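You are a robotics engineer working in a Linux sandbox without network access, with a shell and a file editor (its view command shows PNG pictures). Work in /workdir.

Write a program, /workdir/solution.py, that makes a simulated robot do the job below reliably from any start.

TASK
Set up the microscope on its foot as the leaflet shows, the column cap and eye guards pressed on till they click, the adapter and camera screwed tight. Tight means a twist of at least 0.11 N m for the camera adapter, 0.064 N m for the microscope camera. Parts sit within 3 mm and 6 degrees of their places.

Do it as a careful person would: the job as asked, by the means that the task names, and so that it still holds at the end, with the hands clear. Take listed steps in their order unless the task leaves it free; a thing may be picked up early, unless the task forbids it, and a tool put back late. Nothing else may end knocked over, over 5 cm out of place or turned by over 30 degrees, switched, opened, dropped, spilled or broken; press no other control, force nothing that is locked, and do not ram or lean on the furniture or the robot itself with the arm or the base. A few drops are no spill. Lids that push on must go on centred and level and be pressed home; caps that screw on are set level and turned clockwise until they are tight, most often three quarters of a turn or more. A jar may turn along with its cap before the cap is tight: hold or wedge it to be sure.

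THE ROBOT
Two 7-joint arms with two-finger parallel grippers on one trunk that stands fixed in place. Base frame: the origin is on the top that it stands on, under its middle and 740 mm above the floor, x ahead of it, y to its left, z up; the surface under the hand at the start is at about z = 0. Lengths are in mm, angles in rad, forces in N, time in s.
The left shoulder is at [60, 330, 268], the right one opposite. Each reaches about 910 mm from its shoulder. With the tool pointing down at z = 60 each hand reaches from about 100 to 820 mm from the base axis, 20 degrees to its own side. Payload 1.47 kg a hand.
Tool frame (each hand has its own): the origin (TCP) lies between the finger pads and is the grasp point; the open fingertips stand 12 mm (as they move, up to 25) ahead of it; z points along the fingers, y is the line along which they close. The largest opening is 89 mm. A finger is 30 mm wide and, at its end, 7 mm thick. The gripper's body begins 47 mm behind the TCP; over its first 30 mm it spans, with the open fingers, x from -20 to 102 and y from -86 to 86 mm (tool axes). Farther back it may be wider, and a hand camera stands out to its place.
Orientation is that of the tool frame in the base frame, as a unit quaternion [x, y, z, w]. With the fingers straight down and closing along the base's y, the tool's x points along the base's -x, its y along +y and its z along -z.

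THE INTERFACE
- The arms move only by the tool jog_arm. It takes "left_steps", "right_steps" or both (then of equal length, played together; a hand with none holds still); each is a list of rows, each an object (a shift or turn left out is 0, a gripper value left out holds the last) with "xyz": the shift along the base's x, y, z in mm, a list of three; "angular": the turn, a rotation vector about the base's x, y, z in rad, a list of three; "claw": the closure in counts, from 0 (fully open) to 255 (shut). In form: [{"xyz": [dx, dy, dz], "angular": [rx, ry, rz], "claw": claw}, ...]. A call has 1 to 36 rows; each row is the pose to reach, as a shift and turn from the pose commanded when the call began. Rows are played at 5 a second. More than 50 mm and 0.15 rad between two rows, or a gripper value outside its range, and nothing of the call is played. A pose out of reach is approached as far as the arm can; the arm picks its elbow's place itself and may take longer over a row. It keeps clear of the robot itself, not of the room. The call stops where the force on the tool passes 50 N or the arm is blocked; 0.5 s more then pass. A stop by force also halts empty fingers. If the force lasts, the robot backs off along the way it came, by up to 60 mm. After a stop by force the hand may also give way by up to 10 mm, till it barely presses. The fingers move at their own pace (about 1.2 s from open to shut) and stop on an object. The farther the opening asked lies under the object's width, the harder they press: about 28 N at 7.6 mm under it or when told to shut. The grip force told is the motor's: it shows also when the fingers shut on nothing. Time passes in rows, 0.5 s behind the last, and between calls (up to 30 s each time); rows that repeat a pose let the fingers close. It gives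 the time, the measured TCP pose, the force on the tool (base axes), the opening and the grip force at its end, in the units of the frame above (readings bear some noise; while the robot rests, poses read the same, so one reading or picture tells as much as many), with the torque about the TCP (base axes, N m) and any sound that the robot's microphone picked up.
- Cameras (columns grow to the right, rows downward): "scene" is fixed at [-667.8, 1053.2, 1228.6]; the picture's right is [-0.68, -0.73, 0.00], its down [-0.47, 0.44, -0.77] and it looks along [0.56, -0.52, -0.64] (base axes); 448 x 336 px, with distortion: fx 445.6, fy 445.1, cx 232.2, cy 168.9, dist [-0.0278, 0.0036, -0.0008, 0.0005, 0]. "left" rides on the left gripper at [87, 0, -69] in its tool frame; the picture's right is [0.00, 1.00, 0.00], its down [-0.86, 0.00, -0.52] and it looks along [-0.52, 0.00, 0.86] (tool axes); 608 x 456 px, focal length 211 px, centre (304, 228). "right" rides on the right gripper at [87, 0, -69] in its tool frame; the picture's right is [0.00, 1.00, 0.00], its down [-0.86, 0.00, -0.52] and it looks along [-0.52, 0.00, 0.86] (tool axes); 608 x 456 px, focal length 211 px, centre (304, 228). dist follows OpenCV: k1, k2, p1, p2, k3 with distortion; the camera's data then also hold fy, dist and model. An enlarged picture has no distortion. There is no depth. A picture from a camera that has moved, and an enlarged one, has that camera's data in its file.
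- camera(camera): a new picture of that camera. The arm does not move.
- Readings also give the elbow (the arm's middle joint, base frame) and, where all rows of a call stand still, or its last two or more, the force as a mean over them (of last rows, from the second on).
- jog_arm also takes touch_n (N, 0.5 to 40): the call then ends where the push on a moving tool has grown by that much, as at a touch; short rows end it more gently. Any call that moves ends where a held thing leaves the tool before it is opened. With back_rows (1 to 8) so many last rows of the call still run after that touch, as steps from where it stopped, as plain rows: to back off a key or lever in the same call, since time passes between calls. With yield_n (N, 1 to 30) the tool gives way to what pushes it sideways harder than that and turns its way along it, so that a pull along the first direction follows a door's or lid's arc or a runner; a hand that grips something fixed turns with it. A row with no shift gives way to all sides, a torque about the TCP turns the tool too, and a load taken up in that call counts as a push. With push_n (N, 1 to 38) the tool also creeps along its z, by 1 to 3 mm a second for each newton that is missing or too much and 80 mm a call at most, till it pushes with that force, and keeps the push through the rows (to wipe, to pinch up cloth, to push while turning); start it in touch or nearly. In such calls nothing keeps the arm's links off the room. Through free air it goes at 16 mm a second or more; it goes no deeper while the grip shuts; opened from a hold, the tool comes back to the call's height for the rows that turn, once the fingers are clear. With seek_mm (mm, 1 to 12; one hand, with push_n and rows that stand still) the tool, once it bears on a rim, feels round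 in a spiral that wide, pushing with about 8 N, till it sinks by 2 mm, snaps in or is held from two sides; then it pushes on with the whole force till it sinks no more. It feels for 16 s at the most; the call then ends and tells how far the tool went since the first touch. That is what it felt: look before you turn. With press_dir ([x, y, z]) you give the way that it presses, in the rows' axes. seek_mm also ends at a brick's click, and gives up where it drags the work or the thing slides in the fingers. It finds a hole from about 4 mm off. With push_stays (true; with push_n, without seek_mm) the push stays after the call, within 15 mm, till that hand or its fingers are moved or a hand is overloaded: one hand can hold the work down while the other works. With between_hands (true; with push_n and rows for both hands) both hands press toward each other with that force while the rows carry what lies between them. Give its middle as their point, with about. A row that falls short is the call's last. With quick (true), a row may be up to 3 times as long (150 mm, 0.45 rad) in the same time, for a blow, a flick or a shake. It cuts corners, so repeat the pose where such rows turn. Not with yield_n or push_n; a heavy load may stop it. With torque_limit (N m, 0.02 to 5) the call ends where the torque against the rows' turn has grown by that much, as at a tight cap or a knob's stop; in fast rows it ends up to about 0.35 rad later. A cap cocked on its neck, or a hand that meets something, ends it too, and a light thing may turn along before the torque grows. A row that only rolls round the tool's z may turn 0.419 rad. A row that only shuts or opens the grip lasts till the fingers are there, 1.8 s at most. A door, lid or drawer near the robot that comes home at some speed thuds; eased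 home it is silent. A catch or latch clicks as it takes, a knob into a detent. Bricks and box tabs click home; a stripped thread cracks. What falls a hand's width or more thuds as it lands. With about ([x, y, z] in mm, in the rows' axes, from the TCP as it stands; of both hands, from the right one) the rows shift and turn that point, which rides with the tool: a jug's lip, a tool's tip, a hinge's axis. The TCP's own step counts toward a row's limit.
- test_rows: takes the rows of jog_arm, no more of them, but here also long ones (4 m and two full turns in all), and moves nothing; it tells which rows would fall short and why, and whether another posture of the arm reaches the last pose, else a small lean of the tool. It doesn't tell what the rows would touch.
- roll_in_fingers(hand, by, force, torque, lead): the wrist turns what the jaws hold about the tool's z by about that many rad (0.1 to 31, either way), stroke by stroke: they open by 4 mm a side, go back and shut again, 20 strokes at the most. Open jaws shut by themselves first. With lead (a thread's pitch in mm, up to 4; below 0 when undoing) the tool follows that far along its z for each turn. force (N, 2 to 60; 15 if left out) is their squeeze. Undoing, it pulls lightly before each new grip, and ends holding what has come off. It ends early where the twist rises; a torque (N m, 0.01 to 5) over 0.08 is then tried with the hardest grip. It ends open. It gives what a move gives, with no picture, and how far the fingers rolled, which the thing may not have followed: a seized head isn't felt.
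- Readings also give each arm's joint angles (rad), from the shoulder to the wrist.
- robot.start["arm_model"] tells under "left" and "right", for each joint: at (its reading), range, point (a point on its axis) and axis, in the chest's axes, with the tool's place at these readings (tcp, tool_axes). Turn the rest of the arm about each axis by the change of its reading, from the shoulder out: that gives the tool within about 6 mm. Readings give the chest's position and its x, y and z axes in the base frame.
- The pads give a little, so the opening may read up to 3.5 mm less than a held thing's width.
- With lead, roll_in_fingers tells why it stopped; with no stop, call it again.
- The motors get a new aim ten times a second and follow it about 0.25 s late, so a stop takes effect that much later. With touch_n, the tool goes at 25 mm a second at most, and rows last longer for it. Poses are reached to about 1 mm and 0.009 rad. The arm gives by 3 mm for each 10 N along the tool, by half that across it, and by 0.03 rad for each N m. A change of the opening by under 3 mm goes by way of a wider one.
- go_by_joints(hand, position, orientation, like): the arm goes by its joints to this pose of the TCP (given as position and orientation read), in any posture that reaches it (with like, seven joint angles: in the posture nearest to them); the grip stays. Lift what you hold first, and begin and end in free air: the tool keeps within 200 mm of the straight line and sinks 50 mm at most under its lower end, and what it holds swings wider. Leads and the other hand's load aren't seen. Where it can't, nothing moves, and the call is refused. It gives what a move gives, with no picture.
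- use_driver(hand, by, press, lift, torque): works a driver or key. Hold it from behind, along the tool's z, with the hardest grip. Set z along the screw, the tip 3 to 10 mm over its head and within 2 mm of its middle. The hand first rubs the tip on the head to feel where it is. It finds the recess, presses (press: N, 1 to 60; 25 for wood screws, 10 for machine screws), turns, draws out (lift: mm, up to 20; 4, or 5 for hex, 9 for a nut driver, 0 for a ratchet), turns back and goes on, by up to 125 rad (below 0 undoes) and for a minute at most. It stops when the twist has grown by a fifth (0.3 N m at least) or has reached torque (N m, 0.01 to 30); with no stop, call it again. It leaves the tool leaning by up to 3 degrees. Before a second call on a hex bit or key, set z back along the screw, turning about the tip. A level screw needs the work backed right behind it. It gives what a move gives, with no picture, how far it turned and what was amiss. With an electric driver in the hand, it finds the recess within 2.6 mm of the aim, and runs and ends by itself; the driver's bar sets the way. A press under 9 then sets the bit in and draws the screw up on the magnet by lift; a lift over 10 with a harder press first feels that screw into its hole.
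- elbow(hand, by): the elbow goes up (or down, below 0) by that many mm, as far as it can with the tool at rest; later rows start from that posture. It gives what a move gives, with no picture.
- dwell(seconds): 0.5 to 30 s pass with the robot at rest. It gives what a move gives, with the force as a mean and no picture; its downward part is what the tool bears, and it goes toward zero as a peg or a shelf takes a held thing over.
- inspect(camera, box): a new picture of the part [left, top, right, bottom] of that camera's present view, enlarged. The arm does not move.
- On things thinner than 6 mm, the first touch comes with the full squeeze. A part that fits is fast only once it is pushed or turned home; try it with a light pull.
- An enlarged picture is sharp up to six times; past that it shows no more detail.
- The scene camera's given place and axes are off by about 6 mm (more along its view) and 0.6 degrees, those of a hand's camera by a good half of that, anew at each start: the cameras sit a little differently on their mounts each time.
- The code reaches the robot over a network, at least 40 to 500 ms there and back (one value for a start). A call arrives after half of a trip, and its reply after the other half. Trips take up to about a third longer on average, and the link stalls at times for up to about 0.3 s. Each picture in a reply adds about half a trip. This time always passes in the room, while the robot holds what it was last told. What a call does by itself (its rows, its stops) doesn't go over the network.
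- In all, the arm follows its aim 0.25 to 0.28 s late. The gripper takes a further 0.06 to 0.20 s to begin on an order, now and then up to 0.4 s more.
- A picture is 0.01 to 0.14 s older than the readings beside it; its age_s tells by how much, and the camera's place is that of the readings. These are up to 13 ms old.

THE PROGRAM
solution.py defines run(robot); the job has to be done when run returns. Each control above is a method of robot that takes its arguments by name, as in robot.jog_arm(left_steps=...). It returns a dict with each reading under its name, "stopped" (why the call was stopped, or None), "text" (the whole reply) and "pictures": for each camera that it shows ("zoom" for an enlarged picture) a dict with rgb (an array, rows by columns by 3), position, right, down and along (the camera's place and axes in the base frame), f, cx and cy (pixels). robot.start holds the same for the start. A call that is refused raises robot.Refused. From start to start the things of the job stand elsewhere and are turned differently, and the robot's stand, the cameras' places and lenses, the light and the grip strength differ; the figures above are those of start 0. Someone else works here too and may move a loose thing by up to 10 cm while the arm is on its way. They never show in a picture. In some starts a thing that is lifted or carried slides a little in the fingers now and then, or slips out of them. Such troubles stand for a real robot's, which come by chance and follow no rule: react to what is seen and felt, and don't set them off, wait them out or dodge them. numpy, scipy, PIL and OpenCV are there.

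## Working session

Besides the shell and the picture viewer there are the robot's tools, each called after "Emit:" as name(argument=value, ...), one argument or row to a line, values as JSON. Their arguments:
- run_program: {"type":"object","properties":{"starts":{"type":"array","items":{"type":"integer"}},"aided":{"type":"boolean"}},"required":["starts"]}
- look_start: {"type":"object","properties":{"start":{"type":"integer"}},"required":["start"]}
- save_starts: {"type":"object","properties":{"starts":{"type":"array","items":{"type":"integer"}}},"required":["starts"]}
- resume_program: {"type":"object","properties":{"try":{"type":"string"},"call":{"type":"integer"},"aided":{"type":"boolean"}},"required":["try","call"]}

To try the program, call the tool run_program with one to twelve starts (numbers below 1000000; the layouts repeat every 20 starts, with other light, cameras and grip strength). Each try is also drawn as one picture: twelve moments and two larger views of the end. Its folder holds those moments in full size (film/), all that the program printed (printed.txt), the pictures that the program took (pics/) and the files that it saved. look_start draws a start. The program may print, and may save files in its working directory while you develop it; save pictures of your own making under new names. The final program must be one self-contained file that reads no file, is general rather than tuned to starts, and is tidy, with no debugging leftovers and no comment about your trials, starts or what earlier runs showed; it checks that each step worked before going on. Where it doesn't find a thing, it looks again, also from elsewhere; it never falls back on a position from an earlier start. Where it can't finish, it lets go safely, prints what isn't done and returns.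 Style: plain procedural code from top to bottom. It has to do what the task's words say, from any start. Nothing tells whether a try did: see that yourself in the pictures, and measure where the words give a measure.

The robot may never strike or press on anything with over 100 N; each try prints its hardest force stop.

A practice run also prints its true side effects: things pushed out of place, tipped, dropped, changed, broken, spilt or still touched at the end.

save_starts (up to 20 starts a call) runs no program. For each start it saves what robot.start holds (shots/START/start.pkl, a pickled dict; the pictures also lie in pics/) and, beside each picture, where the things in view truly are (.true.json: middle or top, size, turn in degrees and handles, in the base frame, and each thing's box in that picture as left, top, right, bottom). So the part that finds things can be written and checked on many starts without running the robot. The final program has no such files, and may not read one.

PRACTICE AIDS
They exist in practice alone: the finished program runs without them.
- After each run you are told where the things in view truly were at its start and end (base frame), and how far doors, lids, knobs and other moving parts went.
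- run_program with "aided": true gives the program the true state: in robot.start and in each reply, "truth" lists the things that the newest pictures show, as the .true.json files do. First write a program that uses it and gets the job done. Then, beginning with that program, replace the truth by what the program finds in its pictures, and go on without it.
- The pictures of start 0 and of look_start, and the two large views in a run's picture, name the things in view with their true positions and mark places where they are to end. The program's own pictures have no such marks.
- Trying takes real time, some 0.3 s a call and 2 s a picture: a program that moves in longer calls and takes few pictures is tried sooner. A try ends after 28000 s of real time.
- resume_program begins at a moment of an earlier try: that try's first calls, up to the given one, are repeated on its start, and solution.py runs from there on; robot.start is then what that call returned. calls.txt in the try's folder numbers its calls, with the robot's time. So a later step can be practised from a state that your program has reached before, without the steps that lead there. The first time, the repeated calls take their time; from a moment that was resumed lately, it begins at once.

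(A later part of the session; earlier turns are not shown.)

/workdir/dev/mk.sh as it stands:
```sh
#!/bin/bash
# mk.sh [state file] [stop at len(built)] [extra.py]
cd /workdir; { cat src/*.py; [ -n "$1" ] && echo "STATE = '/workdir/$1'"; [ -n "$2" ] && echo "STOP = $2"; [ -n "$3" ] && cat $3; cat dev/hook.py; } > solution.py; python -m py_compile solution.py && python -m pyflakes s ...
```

```bash
cd /workdir && cat src/80_job.py
```

```text
# ------------------------------------------------------------------ handling

def shut_on(robot, hand, width):
    """Shuts the fingers. True if they met something of that width."""
    grip_to(robot, hand, 0)
    return -4 < readings[hand + '_finger_gap'] - width < 3


def let_go(robot, hand, thing, way):
    """Opens the fingers a little and draws the hand back by way."""
    grip_to(robot, hand, min(89, max(thing['width'], readings[hand + '_finger_gap']) + 10))
    thing.pop('held', None)
    goal = shifted(measured(hand), way)
    play(robot, hand, line(measured(hand), goal, 15) + [goal])


def sighted(robot, hand, thing):
    """Measures a loose part from just above it; if it has gone, looks for it. True if it is much as it was thought."""
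    kind, pose, support = identify(robot, hand, thing)
    note('seen', kind, pose, support, apart(pose, thing['pose']))
    if support < (0.42 if norm(carry(pose, middle(kind)) - centre_of(thing)) < 2 else SEEN):
        forget(thing)
        search(robot, thing['kind'], centre_of(thing), hand)
        return False
    if SYMMETRY[kind] > 4 and abs(pose[2, 2]) > 0.95:
        pose = pose @ frame(yaw=-np.degrees(turn_of(inv(thing['pose']) @ pose)[2]))
    distance, angle = apart(pose, thing['pose'])
    as_thought = kind == thing['kind'] and distance < 6 and angle < 10
    thing.update(kind=kind, pose=pose)
    return as_thought


def take(robot, plan):
    """Goes to a part, grips it and lifts it; one that slides at once is put back. True if the hand holds it."""
    hand, thing = plan['hand'], plan['thing']
    kind, way = thing['kind'], way_out(thing)
    thing.update(pose=plan['start'], width=plan['width'])
    tool = thing['pose'] @ plan['tool']
    if not travel(robot, hand, shifted(tool, way), plan['gap']):
        failures.append((hand, tool))
        return False
    settle(robot, hand, shifted(tool, way), 3)
    if 'way' not in thing and not sighted(robot, hand, thing):
        return False
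    tool = thing['pose'] @ plan['tool']
    above = shifted(tool, way)
    if kind == 'board' and abs(thing['pose'][2, 3] - STAND) > 3:
        play(robot, hand, line(measured(hand), above) + line(above, shifted(tool, -2.5 * UP), 3), touch_n=3)
    elif play(robot, hand, line(measured(hand), above) + line(above, tool, 5), touch_n=6):
        settle(robot, hand, tool, 1.2)
    if apart(measured(hand), tool)[0] < 4 and shut_on(robot, hand, plan['width']):
        gap, thing['held'] = readings[hand + '_finger_gap'], inv(measured(hand)) @ thing['pose']
        thing['held'][1, 3] = inv(plan['tool'])[1, 3]
        note('gripped', measured(hand)[:3, 3] - tool[:3, 3], readings[hand + '_finger_gap'], readings[hand + '_grasp_force'], np.array(readings[hand + '_ft_force']))
        play(robot, hand, line(tool, shifted(tool, thing.pop('way', 30 * UP)), 10))
        if readings[hand + '_finger_gap'] > gap - 1.5:
            return True
        if holding(hand, thing):
            play(robot, hand, line(measured(hand), tool, 3), touch_n=3)
    note('MISSED', kind, readings['stopped'], measured(hand)[:3, 3] - tool[:3, 3], readings[hand + '_finger_gap'])
    failures.extend([(hand, tool), (kind, plan['tool'])])
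    let_go(robot, hand, thing, (above - measured(hand))[:3, 3])
    thing.pop('way', None)
    return False


def set_down(robot, hand, thing, pose):
    """Stands a held part on the table in a pose, feeling for the table. True if it did."""
    if not travel(robot, hand, shifted(pose, [0, 0, 35]) @ inv(thing['held']), load=thing):
        failures.append((hand, pose @ inv(thing['held'])))
        return False
    play(robot, hand, [measured(hand)])
    measure_held(look(robot, hand, bounds(thing['kind'], measured(hand) @ thing['held'], 6)), thing)
    above, below = (shifted(pose, [0, 0, z]) @ inv(thing['held']) for z in (20, -4))
    play(robot, hand, line(measured(hand), above, 8) + line(above, below, 2.5), touch_n=4)
    note('set down', thing['kind'], measured(hand) @ thing['held'], measured(hand)[2, 3] - below[2, 3] - 4, said())
    if not holding(hand, thing):
        return False
    if measured(hand)[2, 3] > below[2, 3] + 16:
        failures.append((hand, below))
        room['clutter'][norm(GRID - carry(pose, middle(thing['kind']))[:2]) < 40] = 30
        return False
    thing['pose'] = pose
    let_go(robot, hand, thing, -50 * measured(hand)[:3, 2])
    return True


def put_aside(robot, hand, thing):
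    """Sets a held part on a free spot, the same way up; failing that, lowers it till it touches something."""
    thing['pose'] = measured(hand) @ thing['held']
    for place in free_spots(thing):
        if holding(hand, thing):
            poses = resting_at(thing, place)
            _, k = best_stance(hand, poses @ inv(thing['held']), thing['width'] + 10, 40 * UP, all_but(thing), 12)
            if k is not None:
                set_down(robot, hand, thing, poses[k])
    if holding(hand, thing):
        play(robot, hand, line(measured(hand), shifted(measured(hand), -measured(hand)[2, 3] * UP), 5), touch_n=3)


def retrace(robot, hand, way):
    """Takes a hand back to the start of the way that it came in by."""
    nearest = np.argmin([sum(apart(measured(hand), pose)) for pose in way])
    play(robot, hand, way[nearest::-1])


def hand_over(robot, plan):
    """Passes a part to the other hand, which takes it by its top. Gives the hand that has it then."""
    giver, taker, thing, second = plan['hand'], other_hand(plan['hand']), plan['thing'], plan['second']
    tool = plan['end'] @ plan['tool']
    ways = {giver: offering(giver, tool)}
    ways[giver] += line(ways[giver][-1], tool, 25)
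    if not travel(robot, giver, ways[giver][0], load=thing):
        return giver
    if play(robot, giver, ways[giver] + [tool]) and holding(giver, thing):
        thing['pose'] = measured(giver) @ thing['held']
        measure_held(look(robot, giver, bounds(thing['kind'], thing['pose'], 8)), thing)
        goal = thing['pose'] @ second['tool']
        ways[taker] = offering(taker, goal)
        if play(robot, taker, route(taker, ways[taker][0]) + ways[taker], min(89, second['width'] + 14)):
            ways[taker] += line(ways[taker][-1], goal, 5)
            if holding(giver, thing) and play(robot, taker, line(measured(taker), goal, 5), touch_n=4):
                settle(robot, taker, goal, 1)
                if shut_on(robot, taker, second['width']):
                    thing.update(held=inv(measured(taker)) @ thing['pose'], width=second['width'])
                    giver, taker = taker, giver
        note('HANDOVER', giver != plan['hand'], inv(goal) @ measured(other_hand(plan['hand'])), said())
        grip_to(robot, taker, min(89, readings[taker + '_finger_gap'] + 14))
        retrace(robot, taker, ways[taker])
        park(robot, taker)
    if giver == plan['hand']:
        failures.extend([(giver, tool), (thing['kind'], second['tool'])])
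    retrace(robot, giver, ways[giver])
    return giver


def clicked():
    """True if a click has been heard since this was last asked."""
    return 'snap' in readings.pop('heard', '')


def press(robot, hand, axis, force, **options):
    """Pushes against an axis' direction. True if a click was heard."""
    play(robot, hand, [measured(hand)] * 7, push_n=force, press_dir=(-axis).tolist(), **options)
    return clicked()


def screw_on(robot, hand, thing, step):
    """Turns a held part clockwise in strokes. True once it has run home and twice resisted with the step's torque."""
    resisted, total = False, 0
    for _ in range(14):
        start = measured(hand)
        part = start @ thing['held']
        onward, _ = roll_left(hand)
        angles = np.arange(0.05, 0.8, 0.05) if resisted else np.arange(0.08, min(np.pi, onward - 0.3), 0.08)
        poses = [part @ frame(yaw=-np.degrees(angle)) @ inv(thing['held']) for angle in angles]
        play(robot, hand, poses, push_n=14, torque_limit=step['torque'])
        total += apart(start, measured(hand))[1]
        note('turned', apart(start, measured(hand))[1], total, measured(hand), np.array(readings[hand + '_wrist_torque']), np.array(readings[hand + '_ft_force']), roll_left(hand), said())
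        stopped = 'torque' in (readings['stopped'] or '')
        if stopped and resisted and total > 270:
            return True
        resisted = stopped
        grip_to(robot, hand, 72)
        part = measured(hand) @ thing['held']
        onward, back = roll_left(hand)
        quarters = min(np.pi * (onward < 3.5), -back - 0.3) // (np.pi / 2)
        angles = np.arange(0, 90 * quarters + 1, 7.5)
        play(robot, hand, [part @ frame(yaw=angle) @ inv(thing['held']) for angle in angles])
        grip_to(robot, hand, 0)
        if not holding(hand, thing):
            break
    return False


def to_go(hand, thing, step):
    """How far a held part stands before the place where it is to be let go."""
    return (inv(seat_of(step)) @ measured(hand) @ thing['held'])[2, 3] - step.get('short', 0)


def work_in(robot, hand, thing, step):
    """Pushes a part that has met its seat further in, feeling for the way where it stalls. True if it clicked."""
    axis, click, stalls = seat_of(step)[:3, 2], False, 0
    while holding(hand, thing) and not click and to_go(hand, thing, step) > 1.2 and stalls < 2:
        before = to_go(hand, thing, step)
        if stalls == 0:
            guided = 6 < before < step['depth'] - 8
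            click = press(robot, hand, axis, 8, **({'yield_n': 1} if guided else {}))
        elif before > 1.5 + step.get('thread', 0) and step['depth'] > 3:
            click = press(robot, hand, axis, step['force'], seek_mm=3)
        note('seek' if stalls else 'push', *where(hand, thing, step))
        stalls = stalls + 1 if to_go(hand, thing, step) > before - 1 else 0
    return click


def insert(robot, hand, thing, step):
    """Lowers a held part into its seat and presses or screws it home. True if it is."""
    axis, home = seat_of(step)[:3, 2], seat_of(step) @ inv(thing['held'])
    start, entered, stop = (shifted(home, axis * z)
                            for z in (step['depth'] + 3.5, step['depth'] - 5, step.get('short', -3)))
    play(robot, hand, line(measured(hand), start, 6))
    settle(robot, hand, start, 0.7)
    note('aligned', *where(hand, thing, step))
    readings.pop('heard', None)
    play(robot, hand, line(start, entered, 1.5) + line(entered, stop, 5), touch_n=5)
    note('touch', *where(hand, thing, step))
    click = clicked() or work_in(robot, hand, thing, step)
    for force in (step['force'], step['force'] + 6):
        if 'click' in step and not click and holding(hand, thing):
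            click = press(robot, hand, axis, force)
            note('press', *where(hand, thing, step))
    if not holding(hand, thing):
        return False
    if 'click' in step:
        return click
    if 'torque' in step:
        return to_go(hand, thing, step) < step['thread'] + 1.5 and screw_on(robot, hand, thing, step)
    if to_go(hand, thing, step) > 1.5:
        measure_held(look(robot, hand, bounds(thing['kind'], measured(hand) @ thing['held'], 6)), thing)
    return -3 < to_go(hand, thing, step) < 1.5


def put(robot, hand, thing, step):
    """Brings a held part to its place on the part that bears it, and fits it. True if that worked."""
    lift = frame(z=step['depth'] + HOVER)
    if not travel(robot, hand, seat_of(step) @ lift @ inv(thing['held']), load=thing):
        return False
    for _ in range(3):
        play(robot, hand, [measured(hand)])
        thing['pose'] = measured(hand) @ thing['held']
        mouth = carry(seat_of(step) @ lift, corners(thing['kind']) * [1.4, 1.4, 0] - [0, 0, 30])
        view = look(robot, hand, np.vstack([bounds(thing['kind'], thing['pose'], 3), mouth]))
        if not (holding(hand, thing) and measure_held(view, thing) and measure_fitted(view, built[step['on']])):
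            break
        if insert(robot, hand, thing, step):
            return True
        if not holding(hand, thing):
            break
        rise = step['depth'] + HOVER - step.get('short', 0) - to_go(hand, thing, step)
        play(robot, hand, line(measured(hand), shifted(measured(hand), seat_of(step)[:3, 2] * rise), 5), yield_n=1)
    return False


def in_place(thing, seat, slack):
    """True if a part lies within slack mm and twice as many degrees of its seat."""
    off, point = inv(seat) @ thing['pose'], middle(thing['kind'])
    lean = np.degrees(np.arccos(min(off[2, 2], 1)))
    angle = lean if SYMMETRY[thing['kind']] > 2 else apart(seat, thing['pose'])[1]
    return norm(carry(off, point) - point) < slack and angle < 2 * slack


def seated(robot, hand, thing, step, last, slack):
    """Looks at a seat after the hand has left it, and again from another side unless the part sits home.

    Gives whether it does, or None if it isn't seen there.
    """
    verdict = None
    for again in (False, True):
        hand = look_at(robot, HANDS, seat_of(step)[:3, 3], [measured(hand)]) if again else hand
        if hand and not verdict:
            view = look(robot, hand, np.vstack([bounds(thing['kind'], seat_of(step), 8), bounds(thing['kind'], last)]))
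            thing['pose'] = thing['pose'] if verdict is False else seat_of(step)
            measure_fitted(view, built[step['on']])
            if measure_seated(view, thing, step):
                verdict = in_place(thing, seat_of(step), slack)
        if verdict:
            break
    return verdict


def check_foot(robot):
    """Makes sure that the foot stands where it is thought to, and finds it again if not."""
    foot = built[0]
    hand = look_at(robot, HANDS, centre_of(foot), [])
    if hand and not measure_fitted(look(robot, hand, bounds('foot', foot['pose'], 5)), foot):
        search(robot, 'foot', centre_of(foot), hand)


def next_carry(robot, step):
    """The easiest carry toward a step that the arm can really make, or None."""
    for _ in range(20):
        plan = plan_step(step)
        note('PLAN', step['kind'], plan['cost'], plan.get('hand'), plan.get('tool'), plan.get('relay') and (plan['thing']['kind'], plan['end']), 'second' in plan and (plan['width'], plan['second']['width'], plan['second']['tool'], plan['end']))
        if 'hand' not in plan:
            break
        stops = [] if 'second' in plan else [(plan['end'], plan['way_in'])]
        stops.append((plan['start'], way_out(plan['thing'])))
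        if all(reachable(robot, plan['hand'], pose @ plan['tool'], way, plan['gap']) for pose, way in stops):
            return plan
    return None


def carry_out(robot, plan, step):
    """Makes one planned carry and sees what came of it. True if the step's part then sits in its place."""
    hand, thing, fitted = plan['hand'], plan['thing'], False
    if 'second' in plan:
        hand = hand_over(robot, plan)
    elif 'relay' in plan:
        set_down(robot, hand, thing, plan['end'])
    else:
        fitted = put(robot, hand, thing, step)
    if not fitted and holding(hand, thing):
        failures.append((hand, plan['end'] @ plan['tool']))
        put_aside(robot, hand, thing)
        if 'held' not in thing and 'second' not in plan:
            check_foot(robot)
    if 'held' not in thing:
        return False
    last = measured(hand) @ thing['held']
    note('RELEASE' if fitted else 'LOST', last, readings[hand + '_finger_gap'], said())
    let_go(robot, hand, thing, 55 * (seat_of(step)[:3, 2] if fitted else UP))
    if thing['kind'] == step['kind'] and norm((last - seat_of(step))[:2, 3]) < 60:
        home = seated(robot, hand, thing, step, last, 4 if fitted else 2.5)
        fast = fitted if 'click' in step or 'torque' in step else home
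        if fast:
            thing['on'] = built[step['on']]
            built.append(thing)
            return True
        if home is not None:
            return False
    forget(thing)
    search(robot, thing['kind'], last[:3, 3], hand)
    return False


def do_step(robot, step):
    """Fits the part of one step, trying again as things turn out. True if it sits in its place."""
    kind, puzzled = step['kind'], False
    failures.clear()
    for _ in range(12):
        if not loose(kind) and not search(robot, kind):
            break
        plan = next_carry(robot, step)
        if plan:
            if take(robot, plan) and carry_out(robot, plan, step):
                return True
        elif puzzled:
            break
        else:
            puzzled, place = True, centre_of(loose(kind)[0])
            forget(loose(kind)[0])
            failures.clear()
            search(robot, kind, place)
    return False


# ------------------------------------------------------------------ the job

# The leaflet's steps after the foot: each part, the number of the step whose part bears it (the foot is 0), its seat
# on that part, how far before the seat the two first meet, and the push that brings it home. A part may have to click,
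# or be screwed down a thread of so many mm to a torque. The sleeve slides the last of its way ('short') by itself,
# as the column would meet the gripper.
STEPS = [{'kind': 'clamp', 'on': 0, 'seat': frame(0, -15, 18), 'depth': 2, 'force': 10},
         {'kind': 'board', 'on': 1, 'seat': frame(z=12.5), 'depth': 2.5, 'force': 5},
         {'kind': 'lamp', 'on': 0, 'seat': frame(-64, -15, 18), 'depth': 13.3, 'force': 15},
         {'kind': 'lamp', 'on': 0, 'seat': frame(64, -15, 18, 180), 'depth': 13.3, 'force': 15},
         {'kind': 'column', 'on': 0, 'seat': frame(0, 80, 18), 'depth': 60, 'force': 15},
         {'kind': 'sleeve', 'on': 5, 'seat': frame(z=60), 'depth': 134, 'force': 10, 'short': 48},
         {'kind': 'bracket', 'on': 5, 'seat': frame(z=96), 'depth': 98, 'force': 15},
         {'kind': 'cap', 'on': 5, 'seat': frame(z=186), 'depth': 8, 'force': 20, 'click': True},
         {'kind': 'zoom', 'on': 7, 'seat': frame(0, -95, -11.7), 'depth': 30, 'force': 12},
         {'kind': 'head', 'on': 9, 'seat': frame(z=83), 'depth': 13, 'force': 12},
         {'kind': 'eyepiece', 'on': 10, 'seat': TUBES[0] @ frame(z=-20), 'depth': 20, 'force': 12},
         {'kind': 'eyepiece', 'on': 10, 'seat': TUBES[1] @ frame(z=-20), 'depth': 20, 'force': 12},
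         {'kind': 'guard', 'on': 11, 'seat': frame(z=44), 'depth': 5, 'force': 16, 'click': True},
         {'kind': 'guard', 'on': 12, 'seat': frame(z=44), 'depth': 5, 'force': 16, 'click': True},
         {'kind': 'adapter', 'on': 10, 'seat': frame(0, 22.4, 50), 'depth': 5, 'force': 8, 'thread': 3, 'torque': 0.15},
         {'kind': 'camera', 'on': 15, 'seat': frame(z=27.4, yaw=-4), 'depth': 7.1, 'force': 8, 'thread': 3,
          'torque': 0.09}]


def clear_hands(robot):
    """Puts down whatever a hand still holds, and parks both."""
    for hand in sorted(HANDS, key=parked):
        for thing in loose():
            if holding(hand, thing):
                put_aside(robot, hand, thing)
        park(robot, hand)


def assemble(robot):
    """Finds the parts and fits one after the other, as far as that works."""
    if not get_to_know(robot):
        return
    for kind in filter(wanted, SHAPES):
        search(robot, kind)
    for step in STEPS:
        if not do_step(robot, step):
            return


def run(robot):
    for store in (readings, mounts, table_tints, things, built, room, failures):
        store.clear()
    readings.update(robot.start)
    mounts.update(left=MOUNT, right=MOUNT)
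    try:
        assemble(robot)
    except robot.Refused as reason:
        print('The robot refused a call:', reason)
    if built:
        clear_hands(robot)
    undone = (['foot'] + [step['kind'] for step in STEPS])[len(built):]
    print('Not done: ' + ', '.join(undone) if undone else 'The microscope is set up.')
```

```bash
cd /workdir && dev/mk.sh runs/030_start152/state_414.pkl; grep -n "outward" src/*.py; cat dev/hook.py
```

```text
src/25_arms.py:86:        outward = unit(wrist * [1, 1, 0])
src/25_arms.py:91:        forearm = outward * np.sin(lean + elbow)[..., None] + UP * np.cos(lean + elbow)[..., None]
src/25_arms.py:92:    hinge, level = np.cross(offset, z), np.cross(UP, outward)
src/25_arms.py:97:    joints = [angle([1, 0, 0], outward, -UP), lean, 0 * lean, elbow, angle(level, hinge, -forearm),
src/60_plan.py:284:def outward(T):
src/60_plan.py:294:            T = shifted(T, 20 * outward(T))
src/70_look.py:15:        start = shifted(measured(hand), aside * (outward(measured(hand)) + UP / 2))

# ---- dev hook
import warnings as _w; _w.filterwarnings("ignore", "Gimbal")
import pickle as _pk, time as _tm, traceback as _tb, resource as _rs
class _Rec:
    def __init__(s, robot):
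        s._r = robot; s.start = robot.start; s.Refused = robot.Refused; s.n = 0
        s.f = open('calls.pkl', 'wb'); _pk.dump(('start', {}, s._pack(robot.start)), s.f)
    def _pack(s, r):
        r = dict(r)
        if r.get('pictures'):
            r['pictures'] = {k: {**p, 'rgb': cv2.imencode('.png', p['rgb'])[1]} for k, p in r['pictures'].items()}
        return r
    def __getattr__(s, name):
        def call(**k):
            s.n += 1
            try: r = getattr(s._r, name)(**k)
            except s.Refused as e:
                _pk.dump((name, k, ('refused', str(e))), s.f); s.f.flush(); note('REFUSED', name, e); raise
            _pk.dump((name, k, s._pack(r)), s.f); s.f.flush()
            return r
        return call
_log = []; _rec = []
def note(*a):
    def f(x):
        if isinstance(x, np.ndarray) and x.shape == (4, 4):
            return str(np.round(x[:3, 3], 1).tolist()) + str(np.round(Rotation.from_matrix(x[:3, :3]).as_euler('ZYX', degrees=True), 1).tolist())
        if isinstance(x, (np.ndarray, float, np.floating)): return str(np.round(np.asarray(x, float), 2).tolist())
        if isinstance(x, (tuple, list)): return '(' + ' '.join(map(f, x)) + ')'
        return str(x)
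    _log[0].write('%d t%.0f ' % (_rec[0].n if _rec else 0, readings.get('time', 0)) + ' '.join(map(f, a)) + '\n'); _log[0].flush()
def said():
    return ' | '.join(l for l in readings['text'].split('\n') if not l.startswith(('time', 'left', 'right', 'chest')))[:300]
_run = run
def run(robot):
    _log[:] = [open('log.txt', 'w')]; _rec[:] = [_Rec(robot)]; t = _tm.time(); c = _tm.process_time()
    try: _run(_rec[0])
    except Exception: note(_tb.format_exc()); print(_tb.format_exc()[-600:])
    note('END real %.0f cpu %.0f rss %d' % (_tm.time() - t, _tm.process_time() - c, _rs.getrusage(0).ru_maxrss // 1024))
import copy as _cp, os as _os
_do_step = do_step
def where(hand, thing, step):
    seat = seat_of(step)
    return carry(inv(seat), (measured(hand) @ thing['held'])[:3, 3]), np.array(readings[hand + '_ft_force']) @ seat[:3, :3], np.array(readings[hand + '_wrist_torque']) @ seat[:3, :3], readings[hand + '_finger_gap'], said()
def do_step(robot, step):
    if step is not STEPS[len(built) - 1]: return True
    _pk.dump(dict(things=things, built=built, room=room, mounts=mounts, table_tints=table_tints,
                  f={h: robot.start['pictures'][h]['f'] for h in HANDS}), open('state_%d.pkl' % robot.n, 'wb'))
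    note('STEP', len(built), step['kind'], _tm.strftime('%H:%M:%S'), 'cpu %.0f rss %d' % (_tm.process_time(), _rs.getrusage(0).ru_maxrss // 1024))
    ok = _do_step(robot, step)
    return ok and len(built) < globals().get('STOP', 99)
if globals().get('STATE'):
    def get_to_know(robot):
        s = _pk.load(open(STATE, 'rb'))
        things[:] = s['things']; built[:] = s['built']; room.update(s['room']); mounts.update(s['mounts']); table_tints.update(s['table_tints'])
        robot.start['pictures'] = {h: {'f': s['f'][h]} for h in HANDS}
        return True
```

Emit:
resume_program(
  try="030_start152",
  call=414,
)

```text
start 152: the program ran to its end; ended at 3933 s after 991 calls; force stops 0; side effects: none; picture: runs/031_start152/film.png
truly, at the start (base frame, mm): microscope foot middle [388.0, -45.0, 39.0], turned 17.0 degrees; board clamp middle [162.0, 41.0, 8.0], turned 53.0 degrees; practice board middle [272.0, 205.0, 14.0], turned -90.0 degrees; spot lamp middle [406.0, 133.0, 34.0], turned 90.0 degrees; spot lamp middle [430.0, 297.0, 34.0], turned 58.0 degrees; microscope column middle [340.0, 215.0, 97.0], turned 138.0 degrees; spacer sleeve middle [348.0, 356.0, 18.0], turned 173.0 degrees; focus bracket middle [655.0, 123.0, 32.0], turned 153.0 degrees; zoom body middle [207.0, -102.0, 48.0], turned 170.0 degrees; prism head middle [370.0, -260.0, 35.0], turned -176.0 degrees; microscope eyepiece middle [285.0, -357.0, 25.0], turned 24.0 degrees; microscope eyepiece middle [472.0, -320.0, 25.0], turned 101.0 degrees; column cap middle [200.0, 188.0, 7.0], turned 65.0 degrees; eye guard middle [247.0, -211.0, 7.0], turned 86.0 degrees; eye guard middle [386.0, -368.0, 7.0], turned 179.0 degrees; camera adapter middle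 [201.0, -397.0, 18.0], turned -171.0 degrees
truly, at the end (base frame, mm): microscope foot middle [386.0, -44.0, 39.0], turned 16.0 degrees; board clamp middle [390.0, -58.0, 26.0], turned -164.0 degrees; practice board middle [274.0, 239.0, 9.0], turned -90.0 degrees; spot lamp middle [334.0, -73.0, 54.0], turned 17.0 degrees; spot lamp middle [446.0, -41.0, 54.0], turned -165.0 degrees; microscope column middle [364.0, 33.0, 115.0], turned -164.0 degrees; spacer sleeve middle [352.0, 373.0, 18.0], turned 172.0 degrees; focus bracket middle [655.0, 123.0, 32.0], turned 153.0 degrees; zoom body middle [207.0, -101.0, 48.0], turned 170.0 degrees; prism head middle [378.0, -57.0, 67.0], turned 35.0 degrees; microscope eyepiece middle [472.0, -257.0, 15.0], turned 83.0 degrees; microscope eyepiece middle [471.0, -321.0, 25.0], turned 102.0 degrees; column cap middle [200.0, 188.0, 7.0], turned 65.0 degrees; eye guard middle [247.0, -210.0, 7.0], turned 87.0 degrees; eye guard middle [386.0, -368.0, 7.0], turned 179.0 degrees; camera adapter middle [591.0, 9.0, 18.0], turned 156.0 degrees
Not done: adapter, camera
```

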